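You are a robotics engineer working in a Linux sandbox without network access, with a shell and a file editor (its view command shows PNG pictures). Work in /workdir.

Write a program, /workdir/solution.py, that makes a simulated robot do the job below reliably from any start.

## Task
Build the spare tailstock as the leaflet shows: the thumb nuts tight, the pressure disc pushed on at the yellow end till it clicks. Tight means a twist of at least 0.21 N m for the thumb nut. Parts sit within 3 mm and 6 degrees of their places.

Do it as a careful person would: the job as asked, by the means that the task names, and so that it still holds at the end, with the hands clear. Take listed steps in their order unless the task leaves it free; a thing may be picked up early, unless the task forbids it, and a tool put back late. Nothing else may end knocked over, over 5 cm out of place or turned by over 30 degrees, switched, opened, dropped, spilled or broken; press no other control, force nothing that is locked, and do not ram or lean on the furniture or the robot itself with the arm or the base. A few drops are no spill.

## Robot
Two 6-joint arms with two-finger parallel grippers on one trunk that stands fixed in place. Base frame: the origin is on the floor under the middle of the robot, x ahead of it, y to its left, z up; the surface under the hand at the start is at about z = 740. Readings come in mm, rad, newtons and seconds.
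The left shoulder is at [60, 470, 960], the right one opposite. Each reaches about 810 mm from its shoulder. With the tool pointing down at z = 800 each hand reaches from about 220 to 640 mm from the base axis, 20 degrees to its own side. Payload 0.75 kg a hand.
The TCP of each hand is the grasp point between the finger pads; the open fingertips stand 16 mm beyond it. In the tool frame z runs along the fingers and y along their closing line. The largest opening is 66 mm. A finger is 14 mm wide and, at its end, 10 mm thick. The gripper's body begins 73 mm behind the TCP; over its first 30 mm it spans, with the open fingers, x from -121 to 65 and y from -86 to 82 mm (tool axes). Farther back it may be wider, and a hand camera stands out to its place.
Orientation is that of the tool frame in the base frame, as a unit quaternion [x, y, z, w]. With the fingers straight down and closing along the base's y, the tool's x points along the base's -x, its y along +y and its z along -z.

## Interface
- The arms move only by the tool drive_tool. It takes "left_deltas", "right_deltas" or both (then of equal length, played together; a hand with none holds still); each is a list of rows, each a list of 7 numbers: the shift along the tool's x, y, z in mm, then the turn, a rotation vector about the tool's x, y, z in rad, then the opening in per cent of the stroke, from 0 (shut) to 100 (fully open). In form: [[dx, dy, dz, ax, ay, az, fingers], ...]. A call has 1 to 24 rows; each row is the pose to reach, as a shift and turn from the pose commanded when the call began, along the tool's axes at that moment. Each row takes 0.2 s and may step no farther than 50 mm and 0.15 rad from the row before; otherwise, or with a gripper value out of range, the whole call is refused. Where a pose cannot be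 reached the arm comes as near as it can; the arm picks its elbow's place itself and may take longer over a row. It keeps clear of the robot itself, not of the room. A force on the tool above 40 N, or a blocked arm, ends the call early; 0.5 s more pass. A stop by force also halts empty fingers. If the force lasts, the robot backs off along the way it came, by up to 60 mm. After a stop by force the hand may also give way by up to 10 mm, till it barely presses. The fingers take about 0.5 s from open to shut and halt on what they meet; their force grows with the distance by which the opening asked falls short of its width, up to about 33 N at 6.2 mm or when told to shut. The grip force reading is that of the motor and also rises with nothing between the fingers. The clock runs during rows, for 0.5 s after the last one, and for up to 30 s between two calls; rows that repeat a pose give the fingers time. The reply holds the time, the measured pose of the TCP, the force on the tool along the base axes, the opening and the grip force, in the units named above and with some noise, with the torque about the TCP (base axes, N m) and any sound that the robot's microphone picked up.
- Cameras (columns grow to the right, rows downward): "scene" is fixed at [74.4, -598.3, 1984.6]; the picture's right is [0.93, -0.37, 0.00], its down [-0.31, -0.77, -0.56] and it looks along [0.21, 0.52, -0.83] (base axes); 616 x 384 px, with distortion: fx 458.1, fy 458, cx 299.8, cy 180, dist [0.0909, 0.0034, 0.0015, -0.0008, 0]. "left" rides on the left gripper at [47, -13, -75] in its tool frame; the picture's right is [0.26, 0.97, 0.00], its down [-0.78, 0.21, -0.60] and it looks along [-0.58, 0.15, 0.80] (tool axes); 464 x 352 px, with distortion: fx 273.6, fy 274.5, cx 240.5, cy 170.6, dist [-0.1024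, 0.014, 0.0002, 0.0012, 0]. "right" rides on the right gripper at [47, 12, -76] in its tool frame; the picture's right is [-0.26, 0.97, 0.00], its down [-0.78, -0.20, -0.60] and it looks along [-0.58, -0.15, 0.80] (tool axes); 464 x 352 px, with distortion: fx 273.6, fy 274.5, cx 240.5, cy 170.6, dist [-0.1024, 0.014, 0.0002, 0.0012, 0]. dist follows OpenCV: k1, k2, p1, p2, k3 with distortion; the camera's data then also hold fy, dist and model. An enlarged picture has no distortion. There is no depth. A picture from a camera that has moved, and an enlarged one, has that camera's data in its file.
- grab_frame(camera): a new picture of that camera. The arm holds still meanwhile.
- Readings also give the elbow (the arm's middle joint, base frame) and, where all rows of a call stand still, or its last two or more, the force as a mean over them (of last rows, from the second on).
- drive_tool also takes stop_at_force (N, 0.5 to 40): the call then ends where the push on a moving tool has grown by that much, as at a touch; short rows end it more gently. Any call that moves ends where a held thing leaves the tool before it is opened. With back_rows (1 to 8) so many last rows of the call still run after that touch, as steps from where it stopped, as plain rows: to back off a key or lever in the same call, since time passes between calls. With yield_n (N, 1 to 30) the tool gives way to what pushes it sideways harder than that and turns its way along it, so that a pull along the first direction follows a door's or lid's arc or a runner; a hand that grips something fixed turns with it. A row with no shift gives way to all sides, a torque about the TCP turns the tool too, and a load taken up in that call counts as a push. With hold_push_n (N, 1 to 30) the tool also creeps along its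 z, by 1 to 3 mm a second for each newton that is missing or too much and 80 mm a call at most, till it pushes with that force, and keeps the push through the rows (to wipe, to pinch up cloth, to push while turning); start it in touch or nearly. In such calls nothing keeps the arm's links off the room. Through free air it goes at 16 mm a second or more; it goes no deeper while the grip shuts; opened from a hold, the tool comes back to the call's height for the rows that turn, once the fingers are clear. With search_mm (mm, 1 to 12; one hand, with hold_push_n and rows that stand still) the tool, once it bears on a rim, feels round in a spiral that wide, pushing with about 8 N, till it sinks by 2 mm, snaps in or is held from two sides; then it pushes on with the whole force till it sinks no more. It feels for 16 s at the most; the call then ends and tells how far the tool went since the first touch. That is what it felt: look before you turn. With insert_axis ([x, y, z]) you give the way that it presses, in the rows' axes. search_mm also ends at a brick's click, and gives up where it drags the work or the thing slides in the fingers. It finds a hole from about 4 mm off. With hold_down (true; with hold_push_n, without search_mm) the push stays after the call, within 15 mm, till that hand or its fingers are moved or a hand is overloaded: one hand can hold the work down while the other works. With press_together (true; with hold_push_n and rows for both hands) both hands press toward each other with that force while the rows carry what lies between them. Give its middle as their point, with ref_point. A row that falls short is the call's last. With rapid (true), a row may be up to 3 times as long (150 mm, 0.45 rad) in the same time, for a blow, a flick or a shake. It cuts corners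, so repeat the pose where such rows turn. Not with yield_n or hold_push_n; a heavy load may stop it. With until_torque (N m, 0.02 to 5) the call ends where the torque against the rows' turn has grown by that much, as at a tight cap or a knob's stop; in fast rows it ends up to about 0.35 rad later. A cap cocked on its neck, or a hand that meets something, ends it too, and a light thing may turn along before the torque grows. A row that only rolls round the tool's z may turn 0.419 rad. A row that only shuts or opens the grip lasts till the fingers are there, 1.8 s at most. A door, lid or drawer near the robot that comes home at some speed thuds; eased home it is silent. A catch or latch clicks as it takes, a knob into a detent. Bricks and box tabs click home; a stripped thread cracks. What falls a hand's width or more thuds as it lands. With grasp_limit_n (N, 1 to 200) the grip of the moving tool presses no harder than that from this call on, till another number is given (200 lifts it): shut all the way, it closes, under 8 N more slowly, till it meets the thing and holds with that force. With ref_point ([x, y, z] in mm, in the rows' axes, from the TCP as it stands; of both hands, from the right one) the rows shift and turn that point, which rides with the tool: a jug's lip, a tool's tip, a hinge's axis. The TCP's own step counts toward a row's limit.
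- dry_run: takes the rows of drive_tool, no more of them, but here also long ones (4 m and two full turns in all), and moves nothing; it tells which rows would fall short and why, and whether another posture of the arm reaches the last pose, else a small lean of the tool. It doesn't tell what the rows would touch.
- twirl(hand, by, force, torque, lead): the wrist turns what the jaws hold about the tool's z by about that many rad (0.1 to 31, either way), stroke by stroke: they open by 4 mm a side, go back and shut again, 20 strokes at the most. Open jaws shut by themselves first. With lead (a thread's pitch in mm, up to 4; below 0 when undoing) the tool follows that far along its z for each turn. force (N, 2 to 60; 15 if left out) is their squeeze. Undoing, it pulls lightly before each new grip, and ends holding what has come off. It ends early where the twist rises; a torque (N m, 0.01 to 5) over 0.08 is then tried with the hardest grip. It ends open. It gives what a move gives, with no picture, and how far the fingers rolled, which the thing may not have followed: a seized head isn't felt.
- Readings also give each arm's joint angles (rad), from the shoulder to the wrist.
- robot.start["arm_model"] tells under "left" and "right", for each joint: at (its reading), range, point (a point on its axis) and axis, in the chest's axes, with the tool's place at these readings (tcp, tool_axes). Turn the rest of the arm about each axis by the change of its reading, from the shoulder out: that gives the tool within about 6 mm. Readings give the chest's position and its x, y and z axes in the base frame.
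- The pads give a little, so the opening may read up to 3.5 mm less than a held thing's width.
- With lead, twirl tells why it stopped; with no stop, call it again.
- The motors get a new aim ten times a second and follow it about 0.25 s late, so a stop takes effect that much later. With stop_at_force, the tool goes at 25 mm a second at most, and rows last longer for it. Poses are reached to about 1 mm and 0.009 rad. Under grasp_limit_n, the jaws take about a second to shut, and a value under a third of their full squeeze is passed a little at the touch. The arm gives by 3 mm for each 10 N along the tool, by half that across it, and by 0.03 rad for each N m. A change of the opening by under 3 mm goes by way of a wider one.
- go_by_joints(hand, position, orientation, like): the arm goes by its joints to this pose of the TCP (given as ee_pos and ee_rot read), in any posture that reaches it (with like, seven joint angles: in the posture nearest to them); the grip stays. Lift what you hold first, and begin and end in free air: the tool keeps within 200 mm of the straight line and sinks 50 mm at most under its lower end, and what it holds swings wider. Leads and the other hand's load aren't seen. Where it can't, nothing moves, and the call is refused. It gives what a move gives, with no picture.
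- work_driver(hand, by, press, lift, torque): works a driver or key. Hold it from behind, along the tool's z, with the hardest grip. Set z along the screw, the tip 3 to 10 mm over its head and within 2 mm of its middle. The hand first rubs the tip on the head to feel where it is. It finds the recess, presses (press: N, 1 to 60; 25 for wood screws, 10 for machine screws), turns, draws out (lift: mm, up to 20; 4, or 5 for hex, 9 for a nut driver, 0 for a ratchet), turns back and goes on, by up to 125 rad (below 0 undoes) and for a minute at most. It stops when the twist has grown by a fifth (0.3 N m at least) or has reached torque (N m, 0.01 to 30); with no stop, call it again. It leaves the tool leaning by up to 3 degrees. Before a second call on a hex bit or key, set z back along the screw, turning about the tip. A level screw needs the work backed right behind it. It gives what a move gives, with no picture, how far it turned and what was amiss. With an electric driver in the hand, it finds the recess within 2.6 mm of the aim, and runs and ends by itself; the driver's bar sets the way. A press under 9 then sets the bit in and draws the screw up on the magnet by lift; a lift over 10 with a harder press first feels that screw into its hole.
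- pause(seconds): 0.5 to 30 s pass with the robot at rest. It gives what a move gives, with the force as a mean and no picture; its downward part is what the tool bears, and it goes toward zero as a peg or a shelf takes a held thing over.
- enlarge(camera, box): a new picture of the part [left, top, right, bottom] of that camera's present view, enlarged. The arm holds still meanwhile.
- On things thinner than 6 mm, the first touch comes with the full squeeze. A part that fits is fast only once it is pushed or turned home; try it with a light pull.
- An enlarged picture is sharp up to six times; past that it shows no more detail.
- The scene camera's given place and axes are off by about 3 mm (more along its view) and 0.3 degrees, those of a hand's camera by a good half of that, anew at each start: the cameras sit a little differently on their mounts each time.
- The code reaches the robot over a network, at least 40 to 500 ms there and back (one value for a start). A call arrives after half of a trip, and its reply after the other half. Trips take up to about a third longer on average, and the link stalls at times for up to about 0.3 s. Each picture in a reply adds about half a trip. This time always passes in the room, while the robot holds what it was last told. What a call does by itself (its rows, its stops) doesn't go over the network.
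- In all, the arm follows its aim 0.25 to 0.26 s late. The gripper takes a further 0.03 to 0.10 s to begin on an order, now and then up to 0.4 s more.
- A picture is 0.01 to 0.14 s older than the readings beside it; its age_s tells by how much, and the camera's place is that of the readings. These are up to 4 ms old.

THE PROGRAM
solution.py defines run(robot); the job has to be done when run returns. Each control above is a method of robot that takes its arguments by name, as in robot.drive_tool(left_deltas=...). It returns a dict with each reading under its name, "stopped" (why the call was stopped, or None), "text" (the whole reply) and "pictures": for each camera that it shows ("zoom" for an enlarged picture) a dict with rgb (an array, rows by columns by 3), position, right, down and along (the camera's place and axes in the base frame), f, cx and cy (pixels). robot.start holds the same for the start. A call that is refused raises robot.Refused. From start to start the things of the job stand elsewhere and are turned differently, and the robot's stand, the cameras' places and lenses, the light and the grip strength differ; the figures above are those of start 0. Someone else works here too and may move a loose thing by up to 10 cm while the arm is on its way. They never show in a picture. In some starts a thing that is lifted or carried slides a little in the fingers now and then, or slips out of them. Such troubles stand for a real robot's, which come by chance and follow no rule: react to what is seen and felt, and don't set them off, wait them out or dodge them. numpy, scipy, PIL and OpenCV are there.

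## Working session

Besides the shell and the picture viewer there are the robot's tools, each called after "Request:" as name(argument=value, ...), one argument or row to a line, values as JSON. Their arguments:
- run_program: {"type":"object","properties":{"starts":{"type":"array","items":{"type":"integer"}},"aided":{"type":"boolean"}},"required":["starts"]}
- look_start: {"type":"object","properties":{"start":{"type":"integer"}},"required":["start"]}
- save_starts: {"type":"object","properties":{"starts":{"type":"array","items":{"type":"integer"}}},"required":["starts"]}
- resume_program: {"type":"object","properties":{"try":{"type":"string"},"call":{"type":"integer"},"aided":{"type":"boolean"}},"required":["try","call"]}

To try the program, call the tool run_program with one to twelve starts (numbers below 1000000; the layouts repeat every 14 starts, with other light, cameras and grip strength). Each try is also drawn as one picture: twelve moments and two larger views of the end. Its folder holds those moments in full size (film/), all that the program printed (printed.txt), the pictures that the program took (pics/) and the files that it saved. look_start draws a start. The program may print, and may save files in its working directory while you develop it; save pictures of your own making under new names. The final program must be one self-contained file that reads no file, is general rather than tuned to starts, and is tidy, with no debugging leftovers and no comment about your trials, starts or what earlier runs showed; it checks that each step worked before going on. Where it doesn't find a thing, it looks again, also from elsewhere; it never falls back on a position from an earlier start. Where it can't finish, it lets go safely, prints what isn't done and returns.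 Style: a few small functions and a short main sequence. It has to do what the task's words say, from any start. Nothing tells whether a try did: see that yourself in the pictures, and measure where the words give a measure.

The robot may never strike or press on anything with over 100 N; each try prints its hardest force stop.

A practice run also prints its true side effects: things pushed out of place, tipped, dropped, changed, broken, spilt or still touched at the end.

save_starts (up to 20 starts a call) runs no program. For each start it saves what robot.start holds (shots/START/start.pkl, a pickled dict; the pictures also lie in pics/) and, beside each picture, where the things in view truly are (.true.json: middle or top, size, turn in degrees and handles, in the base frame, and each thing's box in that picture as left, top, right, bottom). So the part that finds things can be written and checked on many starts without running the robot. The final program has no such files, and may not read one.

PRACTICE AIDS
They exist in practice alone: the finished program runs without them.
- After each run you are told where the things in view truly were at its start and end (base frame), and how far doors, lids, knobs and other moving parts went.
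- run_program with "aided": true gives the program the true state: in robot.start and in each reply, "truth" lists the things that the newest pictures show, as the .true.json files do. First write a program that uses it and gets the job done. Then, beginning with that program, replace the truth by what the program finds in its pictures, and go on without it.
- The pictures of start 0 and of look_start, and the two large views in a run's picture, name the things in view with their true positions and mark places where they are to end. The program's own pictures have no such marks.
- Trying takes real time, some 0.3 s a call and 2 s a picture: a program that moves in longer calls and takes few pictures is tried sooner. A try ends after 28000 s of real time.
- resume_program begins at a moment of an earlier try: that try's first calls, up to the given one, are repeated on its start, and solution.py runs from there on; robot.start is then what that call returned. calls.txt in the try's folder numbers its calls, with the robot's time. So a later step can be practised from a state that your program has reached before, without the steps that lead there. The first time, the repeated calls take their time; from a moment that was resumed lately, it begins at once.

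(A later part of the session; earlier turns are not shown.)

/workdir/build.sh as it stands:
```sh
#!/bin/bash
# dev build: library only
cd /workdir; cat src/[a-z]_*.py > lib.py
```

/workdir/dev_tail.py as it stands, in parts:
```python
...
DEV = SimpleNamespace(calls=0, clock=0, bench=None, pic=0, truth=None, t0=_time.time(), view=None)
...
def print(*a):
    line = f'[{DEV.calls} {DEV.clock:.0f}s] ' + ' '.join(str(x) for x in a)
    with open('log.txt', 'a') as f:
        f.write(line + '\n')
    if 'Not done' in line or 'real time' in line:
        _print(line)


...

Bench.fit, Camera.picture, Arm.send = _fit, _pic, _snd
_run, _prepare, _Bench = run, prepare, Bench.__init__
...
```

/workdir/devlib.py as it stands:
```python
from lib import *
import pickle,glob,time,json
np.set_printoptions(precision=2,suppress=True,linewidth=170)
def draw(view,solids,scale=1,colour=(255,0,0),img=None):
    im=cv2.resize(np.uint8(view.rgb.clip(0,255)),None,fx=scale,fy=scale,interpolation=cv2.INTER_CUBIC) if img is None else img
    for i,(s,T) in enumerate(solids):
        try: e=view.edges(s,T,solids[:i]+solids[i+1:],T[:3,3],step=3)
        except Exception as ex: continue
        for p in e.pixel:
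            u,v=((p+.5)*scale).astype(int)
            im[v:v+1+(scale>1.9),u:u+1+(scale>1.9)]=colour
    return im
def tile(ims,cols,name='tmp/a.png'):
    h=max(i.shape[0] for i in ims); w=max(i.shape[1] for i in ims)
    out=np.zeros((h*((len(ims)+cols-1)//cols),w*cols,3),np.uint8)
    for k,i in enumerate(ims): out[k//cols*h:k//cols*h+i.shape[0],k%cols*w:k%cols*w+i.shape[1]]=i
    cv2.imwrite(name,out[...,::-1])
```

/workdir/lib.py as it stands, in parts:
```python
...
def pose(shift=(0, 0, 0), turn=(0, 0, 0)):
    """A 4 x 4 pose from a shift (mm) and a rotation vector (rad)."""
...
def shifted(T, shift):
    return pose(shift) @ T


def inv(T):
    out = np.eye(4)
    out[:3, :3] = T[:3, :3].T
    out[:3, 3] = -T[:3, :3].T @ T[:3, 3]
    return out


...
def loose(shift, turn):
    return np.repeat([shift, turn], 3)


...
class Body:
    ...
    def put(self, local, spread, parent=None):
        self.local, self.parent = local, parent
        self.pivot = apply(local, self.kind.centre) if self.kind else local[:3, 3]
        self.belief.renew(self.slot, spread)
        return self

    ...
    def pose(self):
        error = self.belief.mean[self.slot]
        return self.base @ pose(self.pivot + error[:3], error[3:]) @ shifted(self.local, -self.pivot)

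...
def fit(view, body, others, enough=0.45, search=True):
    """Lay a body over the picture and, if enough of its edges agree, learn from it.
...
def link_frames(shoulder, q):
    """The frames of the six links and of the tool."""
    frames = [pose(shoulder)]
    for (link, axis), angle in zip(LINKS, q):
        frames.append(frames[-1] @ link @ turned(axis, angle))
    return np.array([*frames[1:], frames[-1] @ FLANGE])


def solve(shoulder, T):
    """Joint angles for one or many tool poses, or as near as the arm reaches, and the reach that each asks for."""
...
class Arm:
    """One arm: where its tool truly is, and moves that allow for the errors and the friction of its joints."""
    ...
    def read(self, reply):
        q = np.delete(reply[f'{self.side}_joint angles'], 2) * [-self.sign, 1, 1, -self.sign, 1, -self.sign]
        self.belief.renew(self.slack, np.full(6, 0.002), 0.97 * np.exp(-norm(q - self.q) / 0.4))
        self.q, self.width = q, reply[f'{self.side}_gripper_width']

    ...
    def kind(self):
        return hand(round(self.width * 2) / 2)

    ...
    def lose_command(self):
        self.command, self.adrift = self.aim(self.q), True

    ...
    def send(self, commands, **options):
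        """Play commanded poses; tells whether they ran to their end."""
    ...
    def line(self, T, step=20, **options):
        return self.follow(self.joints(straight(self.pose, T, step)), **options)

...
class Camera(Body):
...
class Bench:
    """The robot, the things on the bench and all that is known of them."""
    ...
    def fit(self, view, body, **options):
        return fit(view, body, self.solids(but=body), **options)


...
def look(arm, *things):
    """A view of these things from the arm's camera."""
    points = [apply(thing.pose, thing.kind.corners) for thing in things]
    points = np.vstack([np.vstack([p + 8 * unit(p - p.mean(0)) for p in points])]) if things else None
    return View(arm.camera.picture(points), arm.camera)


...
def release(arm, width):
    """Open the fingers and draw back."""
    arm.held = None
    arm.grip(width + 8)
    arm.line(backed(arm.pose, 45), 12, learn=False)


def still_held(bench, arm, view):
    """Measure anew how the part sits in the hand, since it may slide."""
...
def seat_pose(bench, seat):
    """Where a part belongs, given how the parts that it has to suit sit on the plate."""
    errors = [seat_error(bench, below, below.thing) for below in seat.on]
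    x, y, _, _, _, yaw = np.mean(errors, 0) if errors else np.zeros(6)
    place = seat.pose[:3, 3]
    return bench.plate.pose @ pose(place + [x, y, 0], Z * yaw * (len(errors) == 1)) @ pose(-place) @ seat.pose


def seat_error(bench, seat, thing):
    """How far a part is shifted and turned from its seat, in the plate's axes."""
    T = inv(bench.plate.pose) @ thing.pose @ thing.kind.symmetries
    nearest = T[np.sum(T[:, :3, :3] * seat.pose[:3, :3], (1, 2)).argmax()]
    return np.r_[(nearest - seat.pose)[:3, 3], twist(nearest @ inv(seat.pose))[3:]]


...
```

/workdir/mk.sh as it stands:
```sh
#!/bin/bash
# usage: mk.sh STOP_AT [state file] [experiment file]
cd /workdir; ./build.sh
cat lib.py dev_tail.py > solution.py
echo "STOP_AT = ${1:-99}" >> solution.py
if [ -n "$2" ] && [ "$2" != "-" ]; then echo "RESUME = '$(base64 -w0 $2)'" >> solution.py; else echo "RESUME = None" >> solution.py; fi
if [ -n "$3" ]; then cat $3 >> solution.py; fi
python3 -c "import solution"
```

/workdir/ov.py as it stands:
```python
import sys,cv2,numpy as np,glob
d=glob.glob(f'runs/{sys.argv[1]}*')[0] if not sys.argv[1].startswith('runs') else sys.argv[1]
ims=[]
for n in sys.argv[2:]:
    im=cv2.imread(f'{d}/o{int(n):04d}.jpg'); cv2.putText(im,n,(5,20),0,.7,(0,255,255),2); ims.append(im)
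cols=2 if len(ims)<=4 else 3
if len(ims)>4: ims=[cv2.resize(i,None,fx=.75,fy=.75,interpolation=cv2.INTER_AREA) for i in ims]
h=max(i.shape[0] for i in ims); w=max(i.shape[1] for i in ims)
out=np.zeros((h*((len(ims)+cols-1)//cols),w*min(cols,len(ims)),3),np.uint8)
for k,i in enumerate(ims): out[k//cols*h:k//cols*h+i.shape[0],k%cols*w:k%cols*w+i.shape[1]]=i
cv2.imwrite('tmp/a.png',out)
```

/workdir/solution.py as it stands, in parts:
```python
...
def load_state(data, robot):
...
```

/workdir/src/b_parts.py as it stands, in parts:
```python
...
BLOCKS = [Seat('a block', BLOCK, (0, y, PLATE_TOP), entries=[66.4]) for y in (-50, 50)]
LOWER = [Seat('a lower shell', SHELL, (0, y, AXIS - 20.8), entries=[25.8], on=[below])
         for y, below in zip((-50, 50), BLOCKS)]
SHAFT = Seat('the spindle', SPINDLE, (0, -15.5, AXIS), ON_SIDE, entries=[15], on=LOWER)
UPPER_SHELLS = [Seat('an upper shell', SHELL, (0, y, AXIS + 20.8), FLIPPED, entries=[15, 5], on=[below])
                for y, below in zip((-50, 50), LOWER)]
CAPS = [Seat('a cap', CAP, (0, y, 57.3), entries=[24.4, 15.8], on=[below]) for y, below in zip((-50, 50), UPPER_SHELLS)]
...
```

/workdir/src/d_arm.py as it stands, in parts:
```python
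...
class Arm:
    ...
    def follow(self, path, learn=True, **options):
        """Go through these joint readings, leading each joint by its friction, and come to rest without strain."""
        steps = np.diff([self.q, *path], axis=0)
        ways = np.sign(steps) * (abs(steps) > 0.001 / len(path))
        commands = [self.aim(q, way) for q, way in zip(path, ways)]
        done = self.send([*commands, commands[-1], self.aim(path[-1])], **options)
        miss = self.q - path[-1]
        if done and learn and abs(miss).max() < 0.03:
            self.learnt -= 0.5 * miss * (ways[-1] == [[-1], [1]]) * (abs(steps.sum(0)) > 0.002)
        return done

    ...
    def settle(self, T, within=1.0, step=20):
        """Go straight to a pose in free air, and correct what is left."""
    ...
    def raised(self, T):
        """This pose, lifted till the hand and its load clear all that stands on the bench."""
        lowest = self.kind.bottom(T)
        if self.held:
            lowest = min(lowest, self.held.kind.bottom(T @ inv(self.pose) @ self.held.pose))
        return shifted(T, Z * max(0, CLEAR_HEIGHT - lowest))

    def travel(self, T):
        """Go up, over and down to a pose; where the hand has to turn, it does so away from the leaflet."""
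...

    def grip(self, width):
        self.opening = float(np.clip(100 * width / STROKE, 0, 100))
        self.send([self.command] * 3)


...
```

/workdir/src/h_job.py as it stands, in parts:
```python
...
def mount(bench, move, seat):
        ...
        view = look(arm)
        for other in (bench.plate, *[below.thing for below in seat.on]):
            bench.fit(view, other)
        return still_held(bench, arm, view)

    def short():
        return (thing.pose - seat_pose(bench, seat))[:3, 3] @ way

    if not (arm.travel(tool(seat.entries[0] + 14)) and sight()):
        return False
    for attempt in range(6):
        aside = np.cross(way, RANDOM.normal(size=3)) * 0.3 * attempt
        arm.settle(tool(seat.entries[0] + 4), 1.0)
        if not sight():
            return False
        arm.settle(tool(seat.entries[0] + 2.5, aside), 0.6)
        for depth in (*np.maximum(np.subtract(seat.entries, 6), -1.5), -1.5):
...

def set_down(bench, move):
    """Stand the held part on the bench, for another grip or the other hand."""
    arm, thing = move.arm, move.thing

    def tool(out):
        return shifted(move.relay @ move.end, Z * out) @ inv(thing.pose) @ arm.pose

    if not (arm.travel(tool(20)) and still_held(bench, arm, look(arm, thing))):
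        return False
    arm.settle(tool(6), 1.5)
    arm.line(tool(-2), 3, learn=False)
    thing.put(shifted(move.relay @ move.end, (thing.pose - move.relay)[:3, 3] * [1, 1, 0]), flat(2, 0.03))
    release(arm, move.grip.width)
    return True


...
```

```bash
cd /workdir; cat > lg.sh <<'EOF'
#!/bin/bash
# condensed log
grep -v "    fit" runs/$1*/log.txt | sed 's/array//g' | cut -c1-${2:-190}
EOF
chmod +x lg.sh; ./lg.sh 013_start0; ./lg.sh 013_start2
```

```text
[15 17s] survey pla[440 143] spi[578 190] nut[ 347 -123] blo[500 366] blo[307 202] cap[ 485 -253] cap[605 -77] she[345 343] she[382 574]F she[ 456 -191]F she[ 481 -113]F dis[572  74]S spi[58
[30 76s] ===== 0 a block real 63 errors [-0.2  0.2 -0.4  0.1  0.5 -2.5] [-0.7 -0.2 -0.1  1.3  1.9  0.5]
[32 80s] inspect block left [500. 366. 761.] -> [(([499.8, 369.9, 761.1]), 1.0)]
[32 80s] take block left at [500. 370. 761.] tool z [ 0.  0. -1.] cost 2.1 relay None
[40 92s]   taken True width 28.0 of 28
[51 109s]   depth 60.400000000000006 short 58.3 [-1.0, 1.1, -2.4] None
[52 111s]   depth -1.5 short 0.6 [4.2, -4.1, 2.3] None
[55 115s] seated a block [ 0.1 -0.9  0.4] [-0. -0. -0.]
[55 115s] ===== 1 a block real 92 errors [-0.3  0.2 -0.3  0.1  0.4 -2.7] [-0.7 -0.4  0.1  1.4  1.9  0.3]
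[59 128s] inspect block left [307. 202. 761.] -> [(([302.9, 206.7, 760.9]), 1.0)]
[59 128s] take block left at [303. 207. 761.] tool z [-0.  0. -1.] cost 2.1 relay None
[67 139s]   taken True width 27.9 of 28
[79 156s]   depth 60.400000000000006 short 58.6 [0.9, 0.6, -4.9] None
[80 159s]   depth -1.5 short 0.6 [-2.5, 1.5, -3.4] None
[83 163s] seated a block [ 0.7 -0.2  0.6] [ 0.1 -0.1  0.1]
[83 163s] ===== 2 a lower shell real 128 errors [-0.2 -0.2  0.1  0.   0.1 -2.8] [-0.7 -0.3  0.   1.4  1.9  0.3]
[85 169s] inspect shell left [345. 343. 750.] -> [(([343.4, 347.8, 750.4]), 1.0)]
[85 169s] take shell left at [343. 348. 750.] tool z [ 0.  0. -1.] cost 2.0 relay None
[92 181s]   taken True width 36.8 of 37.2
[100 193s]   depth 19.8 short 20.0 [-2.1, 0.6, -3.8] None
[101 195s]   depth -1.5 short 1.0 [4.3, -5.6, 0.0] None
[104 198s] seated a lower shell [ 0.6 -1.2  0.8] [-0.  -0.2  0.2]
[104 198s] ===== 3 a lower shell real 160 errors [-0.3 -0.1  0.2  0.   0.  -2.8] [-0.6 -0.3  0.   1.4  1.9  0.4]
[106 205s] inspect shell left [382. 574. 750.] -> [(([380.1, 576.7, 750.4]), 1.0)]
[108 211s] inspect shell left [380. 577. 750.] -> [(([379.8, 577.3, 750.4]), 1.0)]
[108 211s] take shell left at [380. 577. 750.] tool z [ 0.  0. -1.] cost 2.0 relay None
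[114 221s]   taken True width 36.9 of 37.2
[121 232s]   depth 19.8 short 17.8 [-1.8, -1.0, -3.5] None
[122 234s]   depth -1.5 short 0.2 [-7.4, 4.5, -0.4] None
[125 237s] seated a lower shell [1.  0.3 0.4] [ 0.1 -0.   0.2]
[125 237s] ===== 4 the spindle real 191 errors [-0.3 -0.1  0.1  0.   0.2 -2.9] [-0.7 -0.4  0.1  1.5  1.9  0.3]
[127 243s] inspect spindle left [580. 237. 773.] -> [(([580.8, 236.4, 773.1]), 0.0)]
[127 243s] take spindle left at [581. 236. 773.] tool z [ 0.34 -0.02 -0.94] cost 2.2 relay None
[136 256s]   taken True width 19.2 of 20
[146 270s]   depth 9.0 short 6.1 [-4.5, 4.0, -6.0] None
[147 271s]   depth -1.5 short -0.5 [-7.3, 9.2, -3.3] None
[150 274s] seated the spindle [ 0.3 -0.4 -0.4] [0.2 0.3 0. ]
[150 274s] ===== 5 an upper shell real 216 errors [-0.4 -0.  -0.1  0.   0.2 -3. ] [-0.7 -0.6  0.4  1.5  1.8  0.1]
[155 293s] inspect shell right [ 456. -191.  750.] -> [(([ 452.5, -189.2,  750.4]), -1.0)]
[155 293s] take shell right at [ 453. -189.  750.] tool z [ 0.04  0.08 -1.  ] cost 5.3 relay [300.  40. 761.]
[161 306s]   taken True width 34.2 of 34.3
[176 353s] inspect shell left [300.  40. 750.] -> [(([298.5,  40. , 750.4]), -1.0)]
[176 353s] take shell left at [298.  40. 750.] tool z [ 0.  0. -1.] cost 3.3 relay None
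[186 370s]   taken True width 34.5 of 34.3
[197 391s]   depth 9.0 short 7.4 [-7.8, 6.1, -3.9] None
[198 392s]   depth -1.0 short 5.5 [-0.7, 2.0, 2.7] None
[207 404s]   depth 9.0 short 6.2 [-7.1, 5.4, -5.2] None
[208 405s]   depth -1.0 short 4.6 [-2.1, 0.5, 0.7] None
[217 416s]   depth 9.0 short 9.0 [2.1, -1.2, -4.0] None
[218 417s]   depth -1.0 short 4.7 [-2.5, 2.4, 0.5] None
[225 426s]   depth 9.0 short 8.9 [4.4, -5.7, -0.8] None
[226 427s]   depth -1.0 short 5.1 [8.5, -7.3, 4.6] None
[233 436s]   depth 9.0 short 8.2 [2.3, -2.4, -2.8] None
[234 437s]   depth -1.0 short 5.3 [-1.5, 2.1, 1.0] None
[242 447s]   depth 9.0 short 7.8 [-2.6, 0.9, -3.4] None
[243 448s]   depth -1.0 short 5.3 [-8.5, 8.1, 0.6] None
[243 448s] Not done: not mounted
[243 448s] real time 353
[16 18s] survey pla[440  -4] spi[571 -33] nut[ 336 -282] blo[373 307] blo[569 159] cap[301 -91] cap[ 451 -458] she[582 306] she[ 418 -316]F she[ 554 -379]F she[344 195] dis[ 564 -150]S spi[5
[32 77s] ===== 0 a block real 62 errors [-1.2  0.1  0.1  2.2 -0.3  0.9] [-0.7  0.1  0.1  1.4  1.6 -3.7]
[34 82s] inspect block left [373. 307. 761.] -> [(([376.6, 307.7, 760.9]), 1.0)]
[36 90s] inspect block left [569. 159. 761.] -> [(([570.9, 158.6, 761.1]), 1.0)]
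[36 90s] take block left at [571. 159. 761.] tool z [ 0.57 -0.01 -0.82] cost 4.4 relay None
[43 101s]   taken True width 28.0 of 28
[57 139s]   depth 60.400000000000006 short 63.8 [-19.1, 18.6, 0.7] None
[63 152s] TEXT drive_tool ['left hand out of reach, approached as far as the arm can: row 2 (row 2: joint 2 at its end (1 is at the shoulder); short by 8.0 mm and 0.017 rad)']
[68 168s]   depth 60.400000000000006 short 62.8 [9.7, -7.6, 3.1] None
[69 170s] TEXT drive_tool ['left hand out of reach, approached as far as the arm can: row 7 (row 7: joint 2 at its end (1 is at the shoulder); short by 3.0 mm and 0.0 rad)']
[69 170s]   depth -1.5 short 56.9 [5.9, -5.1, 19.5] None
[80 200s]   depth 60.400000000000006 short 75.6 [10.8, -9.3, -4.3] None
[91 232s]   depth 60.400000000000006 short 76.5 [12.7, -12.1, -3.5] None
[102 262s]   depth 60.400000000000006 short 73.9 [-5.6, 5.6, -5.4] None
[113 293s]   depth 60.400000000000006 short 75.6 [11.2, -10.7, -5.2] None
[113 293s] Not done: not mounted
[113 293s] real time 258
```

```bash
cd /workdir; sed -n '/^\[186 /,/^\[209 /p' runs/013_start0/log.txt | cut -c1-150; sed -n '/^\[43 /,/^\[81 /p' runs/013_start2/log.txt | cut -c1-150; ls runs/013_start0/o01[89]*.jpg runs/013_start0/o02*.jpg runs/013_start2/o*.jpg | tr '\n' ' '
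```

```text
[186 370s]   taken True width 34.5 of 34.3
[189 380s]     fit plate 0.84/154 moved [-0.67  0.05  0.08] 0.1
[189 380s]     fit shell 0.54/49 moved [-0.05  0.11  0.2 ] 0.1
[189 380s]     fit shell* 0.81/182 moved [0.02 0.26 0.62] 0.1
[193 384s]     fit plate 0.83/147 moved [-0.06 -0.17 -0.  ] 0.0
[193 384s]     fit shell 0.57/48 moved [ 0.04 -0.02  0.02] 0.1
[193 384s]     fit shell* 0.80/182 moved [ 0.04 -0.1   0.19] 0.1
[197 391s]   depth 9.0 short 7.4 [-7.8, 6.1, -3.9] None
[198 392s]   depth -1.0 short 5.5 [-0.7, 2.0, 2.7] None
[203 397s]     fit plate 0.82/146 moved [ 0.7  -0.75  0.57] 0.2
[203 397s]     fit shell 0.69/49 moved [ 0.07 -0.03 -0.03] 0.1
[203 397s]     fit shell* 0.82/181 moved [ 0.03 -0.15  0.14] 0.4
[207 404s]   depth 9.0 short 6.2 [-7.1, 5.4, -5.2] None
[208 405s]   depth -1.0 short 4.6 [-2.1, 0.5, 0.7] None
[213 410s]     fit plate 0.82/147 moved [-0.01  0.35  0.2 ] 0.0
[213 410s]     fit shell 0.62/51 moved [-0.    0.02  0.04] 0.1
[213 410s]     fit shell* 0.83/181 moved [ 0.01 -0.4   0.3 ] 2.4
[217 416s]   depth 9.0 short 9.0 [2.1, -1.2, -4.0] None
[218 417s]   depth -1.0 short 4.7 [-2.5, 2.4, 0.5] None
[220 419s]     fit plate 0.83/156 moved [ 0.16  0.28 -0.18] 0.0
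[220 419s]     fit shell 0.51/49 moved [ 0.1   0.23 -0.13] 0.1
[220 419s]     fit shell* 0.79/179 moved [ 0.01 -0.31  0.13] 1.8
[225 426s]   depth 9.0 short 8.9 [4.4, -5.7, -0.8] None
[226 427s]   depth -1.0 short 5.1 [8.5, -7.3, 4.6] None
[228 429s]     fit plate 0.83/160 moved [ 0.19 -0.78  0.61] 0.1
[228 429s]     fit shell 0.45/47 moved [ 0.06  0.12 -0.13] 0.0
[228 429s]     fit shell* 0.79/179 moved [ 0.01 -0.1   0.03] 0.8
[233 436s]   depth 9.0 short 8.2 [2.3, -2.4, -2.8] None
[234 437s]   depth -1.0 short 5.3 [-1.5, 2.1, 1.0] None
[237 440s]     fit plate 0.84/164 moved [-0.78 -0.02 -0.11] 0.1
[237 440s]     fit shell 0.39/39 moved [0. 0. 0.] 0.0
[237 440s]     fit shell* 0.82/176 moved [ 0.01 -0.08  0.03] 0.3
[242 447s]   depth 9.0 short 7.8 [-2.6, 0.9, -3.4] None
[243 448s]   depth -1.0 short 5.3 [-8.5, 8.1, 0.6] None
[243 448s] Not done: not mounted
[243 448s] real time 353
[43 101s]   taken True width 28.0 of 28
[46 111s]     fit plate 0.00/0 moved [0. 0. 0.] 0.0
[46 111s]     fit block* 0.70/252 moved [-0.11  0.05  0.83] 0.5
[51 120s]     fit plate 0.00/0 moved [0. 0. 0.] 0.0
[51 120s]     fit block* 0.45/251 moved [0. 0. 0.] 0.0
[51 120s]     fit block* 0.76/214 moved [4.31 0.09 0.85] 11.1
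[57 139s]   depth 60.400000000000006 short 63.8 [-19.1, 18.6, 0.7] None
[62 150s]     fit plate 0.00/0 moved [0. 0. 0.] 0.0
[62 150s]     fit block* 0.78/221 moved [ 2.89  0.03 -0.44] 4.9
[63 152s] TEXT drive_tool ['left hand out of reach, approached as far as the arm can: row 2 (row 2: joint 2 at its end (1 is at the shoulder); short b
[68 168s]   depth 60.400000000000006 short 62.8 [9.7, -7.6, 3.1] None
[69 170s] TEXT drive_tool ['left hand out of reach, approached as far as the arm can: row 7 (row 7: joint 2 at its end (1 is at the shoulder); short b
[69 170s]   depth -1.5 short 56.9 [5.9, -5.1, 19.5] None
[74 180s]     fit plate 0.00/0 moved [0. 0. 0.] 0.0
[74 180s]     fit block* 0.80/223 moved [-0.08 -0.    0.54] 0.5
[80 200s]   depth 60.400000000000006 short 75.6 [10.8, -9.3, -4.3] None
[85 211s]     fit plate 0.00/0 moved [0. 0. 0.] 0.0
[85 211s]     fit block* 0.79/220 moved [0.01 0.   0.03] 0.0
[91 232s]   depth 60.400000000000006 short 76.5 [12.7, -12.1, -3.5] None
[96 242s]     fit plate 0.00/0 moved [0. 0. 0.] 0.0
[96 242s]     fit block* 0.79/222 moved [-0.12  0.   -0.08] 0.1
[102 262s]   depth 60.400000000000006 short 73.9 [-5.6, 5.6, -5.4] None
[107 272s]     fit plate 0.00/0 moved [0. 0. 0.] 0.0
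[107 272s]     fit block* 0.78/220 moved [-0.01  0.   -0.02] 0.0
[113 293s]   depth 60.400000000000006 short 75.6 [11.2, -10.7, -5.2] None
[113 293s] Not done: not mounted
[113 293s] real time 258
runs/013_start0/o0189.jpg runs/013_start0/o0193.jpg runs/013_start0/o0203.jpg runs/013_start0/o0213.jpg runs/013_start0/o0220.jpg runs/013_start0/o0228.jpg runs/013_start0/o0237.jpg runs/013_start2/o0019.jpg runs/013_start2/o0021.jpg runs/013_start2/o0023.jpg runs/013_start2/o0028.jpg runs/013_start2/o0030.jpg runs/013_start2/o0032.jpg runs/013_start2/o0034.jpg runs/013_start2/o0036.jpg runs/013_start2/o0038.jpg runs/013_start2/o0046.jpg runs/013_start2/o0051.jpg runs/013_start2/o0062.jpg runs/013_start2/o0074.jpg runs/013_start2/o0085.jpg runs/013_start2/o0096.jpg runs/013_start2/o0107.jpg 
```

```bash
cd /workdir; cp runs/013_start0/o0193.jpg runs/013_start2/o0193.jpg; cp runs/013_start0/o0220.jpg runs/013_start2/o0220.jpg; python3 ov.py 013_start2 193 220 46 51
```

```text
(no output)
```

View /workdir/tmp/a.png

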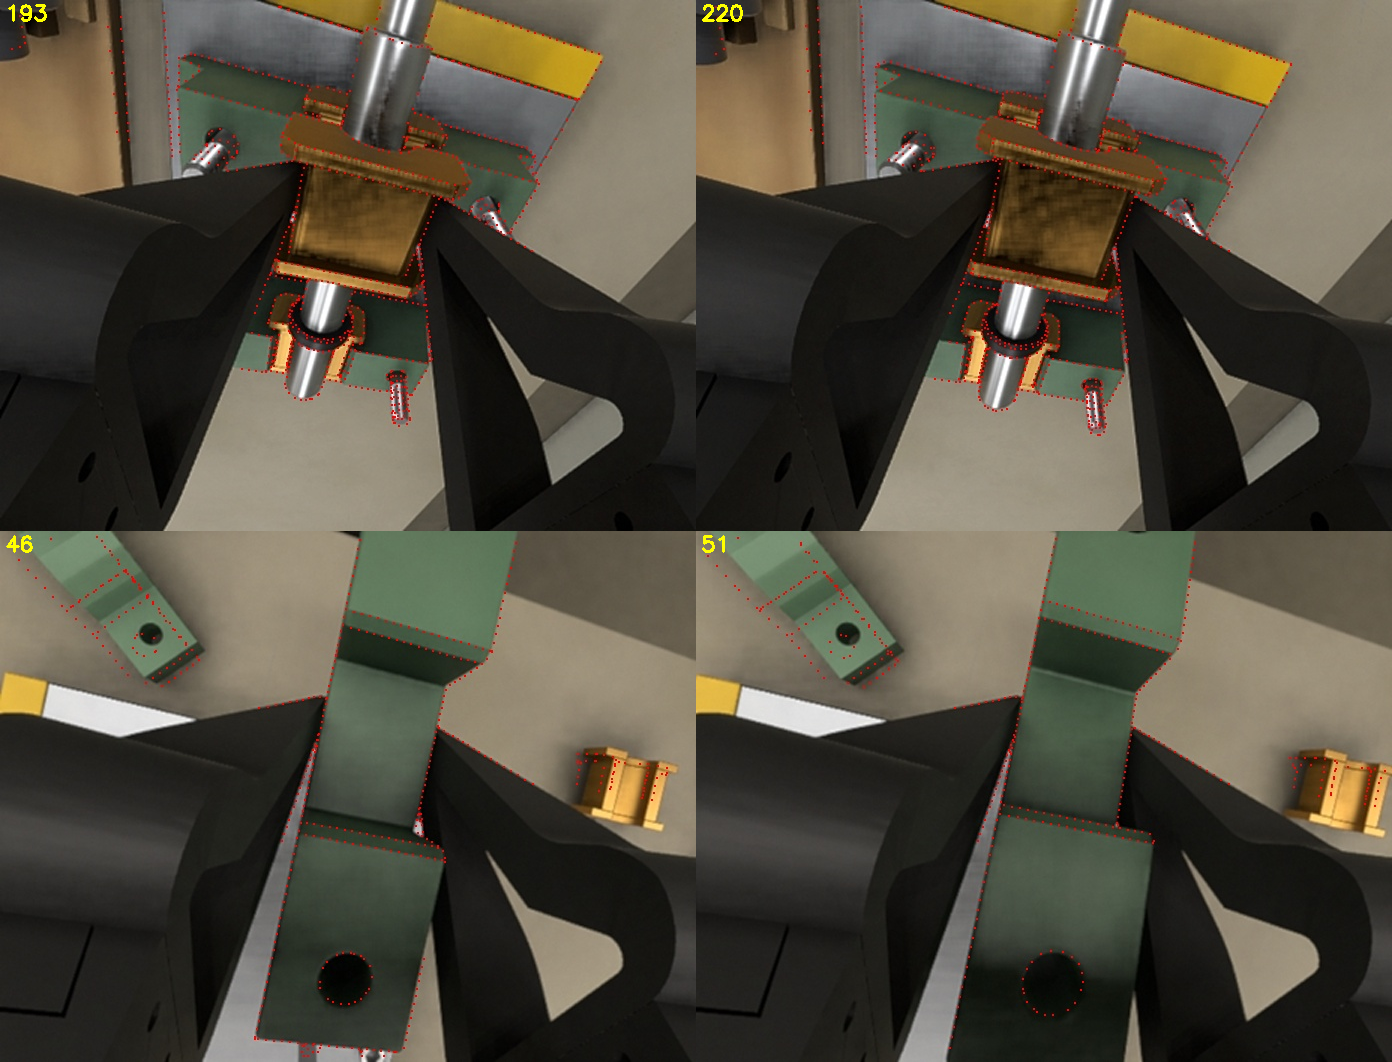

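View /workdir/runs/013_start2/film.png

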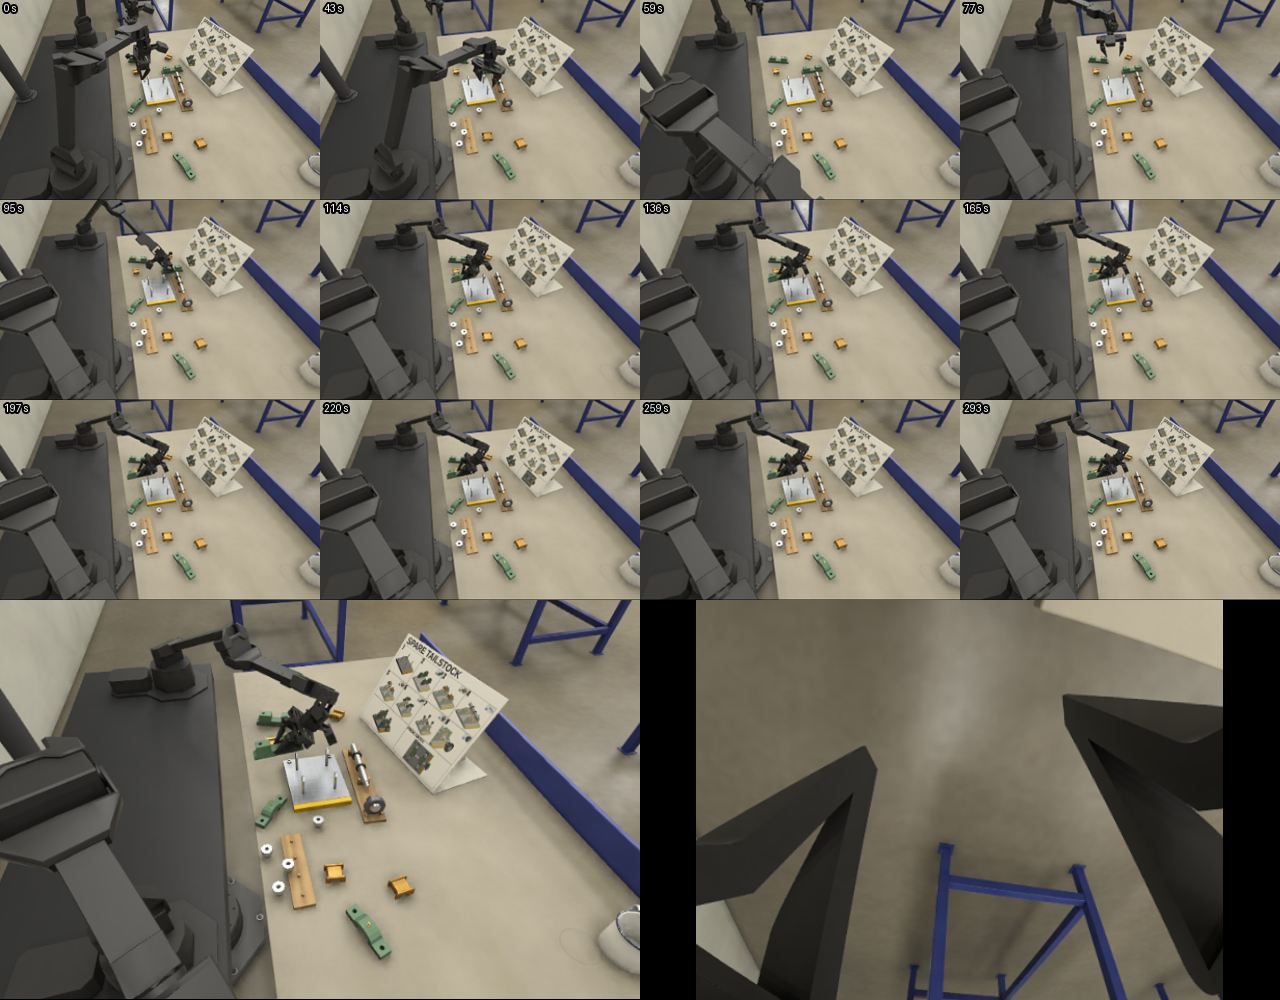

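```bash
cd /workdir; python3 - <<'EOF'
p='dev_tail.py'; s=open(p).read()
s=s.replace("Bench.fit, Camera.picture, Arm.send = _fit, _pic, _snd","""_follow = Arm.follow


def _fol(self, path, learn=True, **options):
    q0, p0, learnt, cmd0 = self.q.copy(), self.pose, self.learnt.copy(), self.command
    r = _follow(self, path, learn, **options)
    goal = link_frames(self.shoulder, path[-1] + self.error)[-1]
    print('      move', self.side[0], len(path), 'by', (goal - p0)[:3, 3].round(1), 'miss', (self.pose - goal)[:3, 3].round(1), 'dq', np.int32(1e3 * (path[-1] - q0)),
          'mq', (1e3 * (self.q - path[-1])).round().astype(int), 'F', self.reply[f'{self.side}_wrist_force'], 'R', int(solve(self.shoulder, goal)[1]))
    with open('moves.pkl', 'ab') as f:
        _pickle.dump(dict(call=DEV.calls, side=self.side, q0=q0, path=np.array(path), q=self.q.copy(), learnt=learnt, learn=learn, cmd0=cmd0, cmd=self.command, adrift=self.adrift,
                          held=self.held.kind.name if self.held else None, force=self.reply[f'{self.side}_wrist_force']), f)
    return r


Arm.follow = _fol
Bench.fit, Camera.picture, Arm.send = _fit, _pic, _snd""")
open(p,'w').write(s)
EOF
sed -i 's/grep -v "    fit"/grep -v "    fit\\|     move"/' lg.sh
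cat > e1.py <<'EOF'
def EXPERIMENT(robot):
    bench = Bench(robot); arm = bench.arms[0]; thing = arm.held; seat = UPPER_SHELLS[0]
    way = Z
    T = inv(bench.plate.pose) @ thing.pose @ thing.kind.symmetries
    end = inv(thing.kind.symmetries[np.sum(T[:, :3, :3] * seat.pose[:3, :3], (1, 2)).argmax()])
    def tool(out, aside=0):
        return shifted(seat_pose(bench, seat) @ end, way * out + aside) @ inv(thing.pose) @ arm.pose
    def rep(t):
        print(t, seat_error(bench, seat, thing) * [1, 1, 1, 57, 57, 57], 'block', seat_error(bench, BLOCKS[0], BLOCKS[0].thing) * [1, 1, 1, 57, 57, 57])
    def sight():
        view = look(arm)
        for other in (bench.plate, BLOCKS[0].thing):
            bench.fit(view, other)
        return still_held(bench, arm, view)
    sight(); rep('start')
    arm.line(tool(8), 4); sight(); rep('8')
    arm.send([arm.command] * 3, hold_push_n=8, search_mm=3, insert_axis=(arm.pose[:3, :3].T @ -way).tolist()); arm.lose_command()
    print(arm.reply['text']); rep('after'); sight(); rep('after')
    thing.put(inv(bench.plate.pose) @ thing.pose, loose(0.7, 0.012), bench.plate)
    release(arm, 34.3)
    view = look(arm); bench.fit(view, bench.plate); bench.fit(view, thing); rep('end')
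EOF
./mk.sh 9 runs/013_start0/s0193.state e1.py
```

```text
(no output)
```

Request:
resume_program(
  try="013_start0",
  call=193,
)

```text
start 0: the program ran to its end; ended at 409 s after 8 calls; force stops 0; side effects: none; picture: runs/014_start0/film.png
truly, at the start (base frame, mm): 
truly, at the end (base frame, mm): 
[201 408s] real time 316
```

```bash
cd /workdir; cat runs/014_start0/log.txt | cut -c1-250; tail -9 runs/014_start0/calls.txt
```

```text
[194 0s]     fit plate 0.50/153 moved [-0.84  1.59 -1.53] 0.3
[194 0s]     fit block 0.43/110 moved [0. 0. 0.] 0.0
[194 0s]     fit shell* 0.52/172 moved [ 0.03 -0.5  -3.03] 5.9
[194 0s] start [ 0.99 -3.21 17.02  5.69 -0.53  0.01] block [ 0.49 -0.87  0.63 -0.    0.09  0.06]
[195 387s]       move l 3 by [-1.1  2.8 -9.7] miss [ 2.5 -3.6 22.4] dq [  32  -37  106  -89 -128   69] mq [  0 -35 -13  -4  21  -3] F [1.2, -3.4, 11.3] R 521
[196 387s]     fit plate 0.81/176 moved [ 1.34 -0.8   0.98] 0.3
[196 387s]     fit block 0.80/103 moved [ 0.29  0.17 -0.11] 0.1
[196 387s]     fit shell* 0.55/168 moved [ 0.01 -0.05 -0.6 ] 7.4
[196 387s] 8 [ 1.3  -4.43 28.07  6.39 -0.47  0.26] block [ 0.64 -0.84  0.62 -0.05 -0.02  0.03]
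[197 405s] TEXT drive_tool ['the left tool went since the first touch: [-0.1, -0.7, -2.3]']
[197 405s] clock: 404.6
left_ee_pos: [441.4, 94.5, 843.7]
left_ee_rot: [-0.689, 0.721, -0.054, -0.039]
left_wrist_force: [-6.3, 4.8, 12.3]
left_mean force: [-0.91, -1.94, 10.67]
left_moment: [0.23, 0.29, -0.03]
left_gripper_width: 34.7
left_finger_force: 33.3
left_joint angles: [0.747, 0.686, 0.0, 1.265, 0.094, 1.089, 2.232]
left_elbow: [233.3, 309.4, 1152.6]
right_ee_pos: [110.3, -771.3, 919.7]
right_ee_rot: [0.636, 0.771, -0.021, 0.005]
right_wrist_force: [0.4, 0.0, -1.0]
right_mean force: [0.2, -1.05, -0.57]
right_moment: [0.0, 0.0, 0.05]
right_gripper_width: 42.5
right_finger_force: 0.1
right_joint angles: [-1.386, -0.079, 0.0, 2.15, -0.03, 1.037, 0.007]
right_elbow: [67.0, -506.8, 1263.4]
left joints allow a turn about the tool's z of: [5.236, -0.698]
the left tool went since the first touch: [-0.1, -0.7, -2.3]
chest position: [-0.6, 0.3, 959.9]
chest axes: [[1.0, 0.0, 0.0002], [0.0, 1.0, 0.0], [-0.0002, 0.0, 1.0]]
[197 405s] after [ 1.29 -5.55 25.95  5.99 -0.93  0.45] block [ 0.64 -0.84  0.62 -0.05 -0.02  0.03]
[198 405s]     fit plate 0.82/174 moved [-0.09 -0.32  0.19] 0.0
[198 405s]     fit block 0.78/104 moved [ 0.11  0.04 -0.04] 0.1
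[198 405s]     fit shell* 0.70/212 moved [0.01 0.22 1.05] 5.4
[198 405s] after [ 1.38 -5.12 26.8  11.36 -0.82  0.47] block [ 0.71 -0.82  0.6  -0.08 -0.07 -0.01]
[200 408s]       move l 4 by [-0.2  2.6 45. ] miss [  0.6   3.8 -18.3] dq [  3 -64 -42   3 106  -6] mq [ 4 36 -3  6 -1  7] F [-3.7, 3.9, -1.8] R 527
[201 408s]     fit plate 0.81/176 moved [ 0.23 -0.54  0.13] 0.1
[201 408s]     fit shell 0.63/138 moved [-2.57  1.06  0.71] 1.3
[201 408s] end [-1.02 -4.07 27.36 10.67 -1.6   1.16] block [ 0.71 -0.82  0.59 -0.06 -0.06  0.  ]
[201 408s] real time 316
193 384.5 s enlarge
194 384.7 s enlarge
195 387.0 s drive_tool
196 387.1 s enlarge
197 404.6 s drive_tool
198 404.7 s enlarge
199 406.6 s drive_tool
200 408.4 s drive_tool
201 408.5 s enlarge
```

```bash
cd /workdir; cat >> devlib.py <<'EOF'
def load(path):
    import solution
    return solution.load_state(open(path,'rb').read(),None)
EOF
python3 - <<'EOF'
import solution as S, glob, numpy as np
for f in sorted(glob.glob('runs/013_start0/s*.state'))[::3]+sorted(glob.glob('runs/013_start2/s*.state'))[6::2]:
    b=S.load_state(open(f,'rb').read(),None); a=b.arms[0]
    print(f[-11:-6],(a.learnt*1e3).round().astype(int).tolist(),a.q.round(3))
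EOF
cp runs/013_start0/o0193.jpg runs/014_start0/;  python3 ov.py 014 193 194 196 198
```

```text
s0018 [[0, 0, 0, 0, -1, 0], [1, 0, 2, 0, 0, 1]] [ 0.8  -0.07  2.14  0.    1.07 -0.  ]
s0026 [[-1, 0, -4, 0, -1, -1], [1, 2, 2, 0, 3, 1]] [-0.74  0.31  1.52 -0.    1.31 -0.03]
s0032 [[0, 0, -2, 0, 0, -2], [1, 2, 1, -1, 3, 0]] [-0.23  0.54  1.64  0.    0.96  1.33]
s0046 [[0, -1, 1, -1, -2, 1], [1, -3, -3, -4, 3, 4]] [-0.78  0.73  1.17  0.    1.23  2.41]
s0061 [[0, -1, 0, -1, -4, 1], [1, 0, 2, -3, 6, 2]] [-0.82  0.39  2.06 -0.    0.69 -2.48]
s0083 [[0, -6, -2, 3, -4, -2], [1, -2, -1, -2, 5, -1]] [-0.62  0.57  1.56  0.01  0.99 -0.57]
s0094 [[0, -6, -2, 3, -3, -4], [0, -1, 1, -2, 5, -3]] [-0.77  0.76  1.17 -0.    1.21 -0.72]
s0106 [[0, -7, -5, 2, -1, -3], [2, -2, 4, -2, 5, -2]] [ 0.26 -0.14  2.21 -0.    1.07 -0.  ]
s0116 [[0, -7, -5, 2, -4, -4], [2, -2, 3, -1, 5, -3]] [-0.61  0.56  1.55 -0.    1.03 -0.56]
s0127 [[0, -7, -5, 2, -3, -1], [2, 3, 0, 0, 5, -5]] [-0.46  0.62  1.47  0.19  0.73 -2.03]
s0143 [[-2, -10, -5, 6, -2, -3], [1, -3, -3, 3, 3, -6]] [-0.82  0.56  1.64  0.38  0.73 -2.59]
s0157 [[-2, -4, -5, 4, -1, 1], [2, -3, 0, 1, 1, -5]] [ 0.81 -0.09  2.14  0.01  1.07  0.05]
s0178 [[-2, -4, -5, 0, 0, 1], [2, 1, -1, 1, 1, -5]] [-1.06  0.7   1.45  0.01  0.99  1.6 ]
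s0203 [[-2, -8, -4, 0, 3, 0], [2, 2, -1, 1, 6, -5]] [-0.78  0.76  1.16 -0.    1.22 -2.3 ]
s0228 [[-2, -7, -1, 1, 4, -1], [0, -1, -3, -1, 5, -3]] [-0.75  0.72  1.24 -0.07  1.13 -2.24]
s0034 [[1, -2, 4, -3, -5, 1], [1, 3, 2, -1, -5, 4]] [-0.35  0.15  2.23 -0.28  0.77  1.67]
s0038 [[1, -2, 12, -3, -12, -21], [0, 1, 10, 21, -5, 4]] [-0.66  0.8   1.42  0.7   0.56  1.89]
s0051 [[1, -2, 10, -3, -10, -34], [-1, 5, 12, 29, -5, 4]] [-0.79  1.22  0.37 -0.49  1.96 -0.92]
s0074 [[1, -2, 10, -3, -10, -34], [-1, 5, 12, 29, -5, 4]] [-0.76  1.16  0.54 -0.61  2.01 -0.89]
s0096 [[1, -2, 10, -3, -10, -34], [-1, 5, 12, 29, -5, 4]] [-0.76  1.16  0.52 -0.62  2.02 -0.9 ]
```

View /workdir/tmp/a.png

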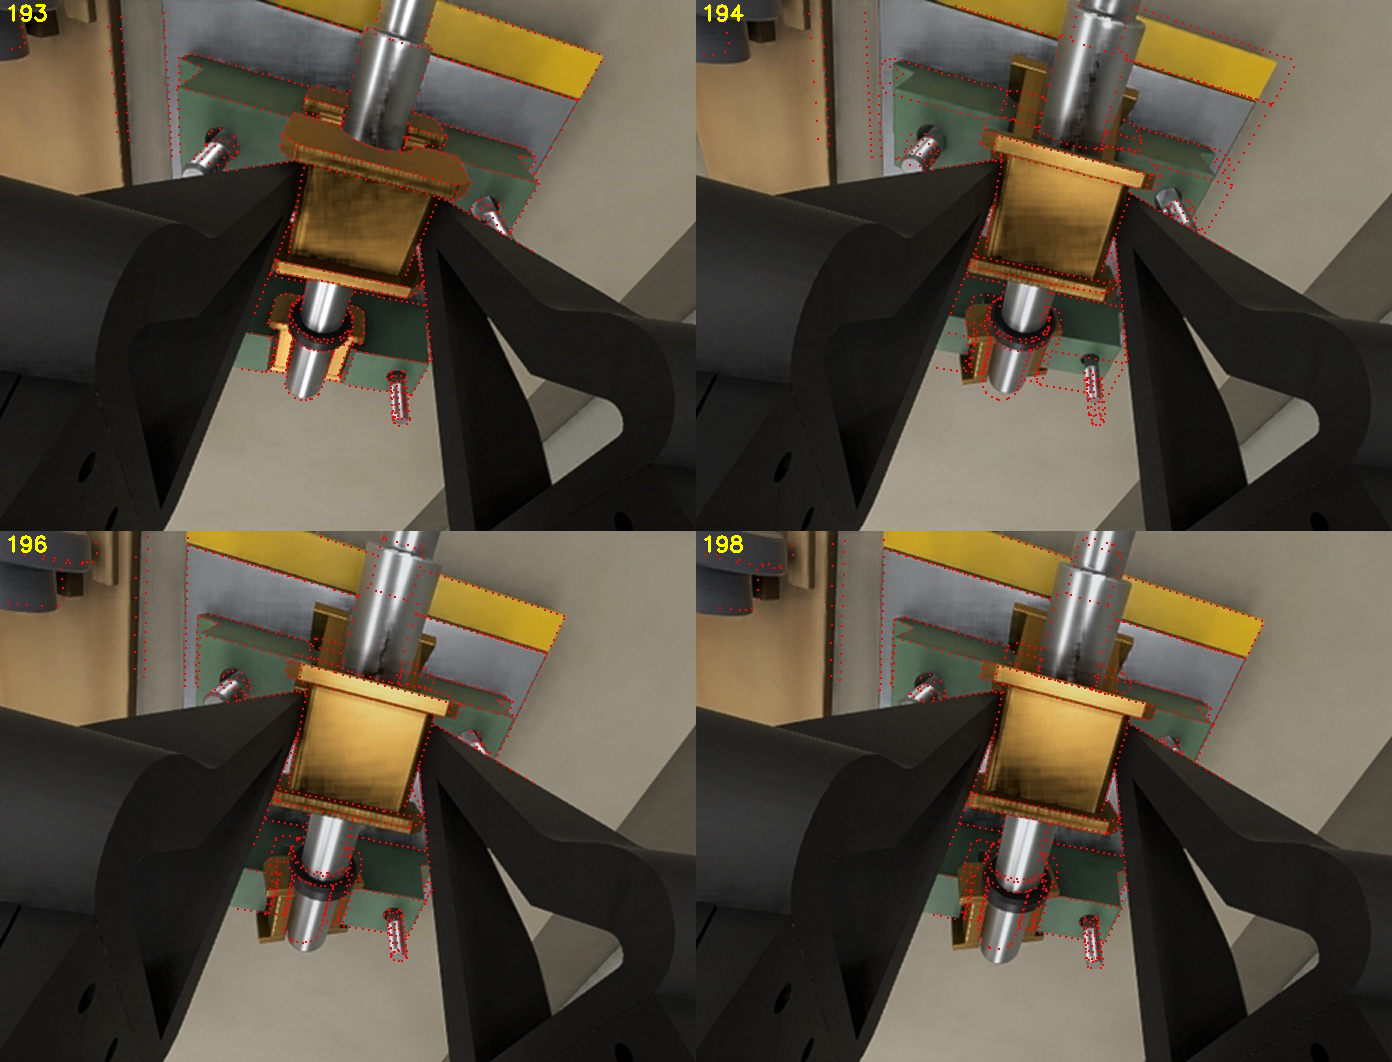

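```bash
cd /workdir; python3 - <<'EOF'
p='src/h_job.py'; s=open(p).read()
a=s.index("    if not (arm.travel(tool(seat.entries[0] + 14))"); b=s.index("def set_down")
s=s[:a]+'''    if not (arm.travel(arm.raised(tool(0) @ pose(-170 * Z))) and sight()):
        return False
    arm.line(tool(seat.entries[0] + 30))
    for attempt in range(4):
        arm.line(tool(seat.entries[0] + 10), 8)
        if not sight():
            return False
        arm.settle(tool(seat.entries[0] + 3.5), 0.8, 4)
        for depth in (*np.maximum(np.subtract(seat.entries, 6), -1.5), -1.5):
            arm.line(tool(depth), 4 if depth > 0 else 7, learn=False)
            print('  depth', depth, 'short', round(short(), 1), arm.reply[f'{arm.side}_wrist_force'], arm.reply['stopped'])
            if short() > max(depth, 0) + 2.5:
                arm.press(-way, 10, search_mm=3)
                print('  sought', round(short(), 1), seat_error(bench, seat, thing))
                break
        if short() < 2.5:
            return True
    return False


'''+s[b:]
open(p,'w').write(s)
p='src/d_arm.py'; s=open(p).read()
s=s.replace('''    def grip(self, width):''','''    def press(self, way, force, **options):
        """Let the arm push that way by itself."""
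        self.send([self.command] * 3, hold_push_n=force, insert_axis=(way @ self.pose[:3, :3]).tolist(), **options)
        self.lose_command()

    def grip(self, width):''')
s=s.replace("""        if done and learn and abs(miss).max() < 0.03:
""","""        if self.adrift and abs(steps.sum(0)).max() > 0.03:
            self.lose_command()
        elif done and learn and abs(miss).max() < 0.03:
""")
open(p,'w').write(s)
p='src/b_parts.py'; s=open(p).read()
s=s.replace("""entries=[15, 5], on=[below])
                for y, below in zip((-50, 50), LOWER)]""","""entries=[15, 5], on=[below])
                for y, below in zip((-50, 50), BLOCKS)]""")
open(p,'w').write(s)
EOF
./mk.sh 9
```

```text
(no output)
```

Request:
run_program(
  starts=[0,2],
)

```text
start 0: the program ran to its end; ended at 441 s after 239 calls; force stops 1, the hardest at 40 N; side effects: ts spindle is still touched; picture: runs/015_start0/film.png
truly, at the start (base frame, mm): 
truly, at the end (base frame, mm): 
[239 441s] Not done: not mounted
[239 441s] real time 480

start 2: the program ran to its end; ended at 356 s after 105 calls; force stops 1, the hardest at 40 N; side effects: ts block0 is still touched; picture: runs/015_start2/film.png
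truly, at the start (base frame, mm): 
truly, at the end (base frame, mm): 
[105 356s] Not done: not mounted
[105 356s] real time 381
```

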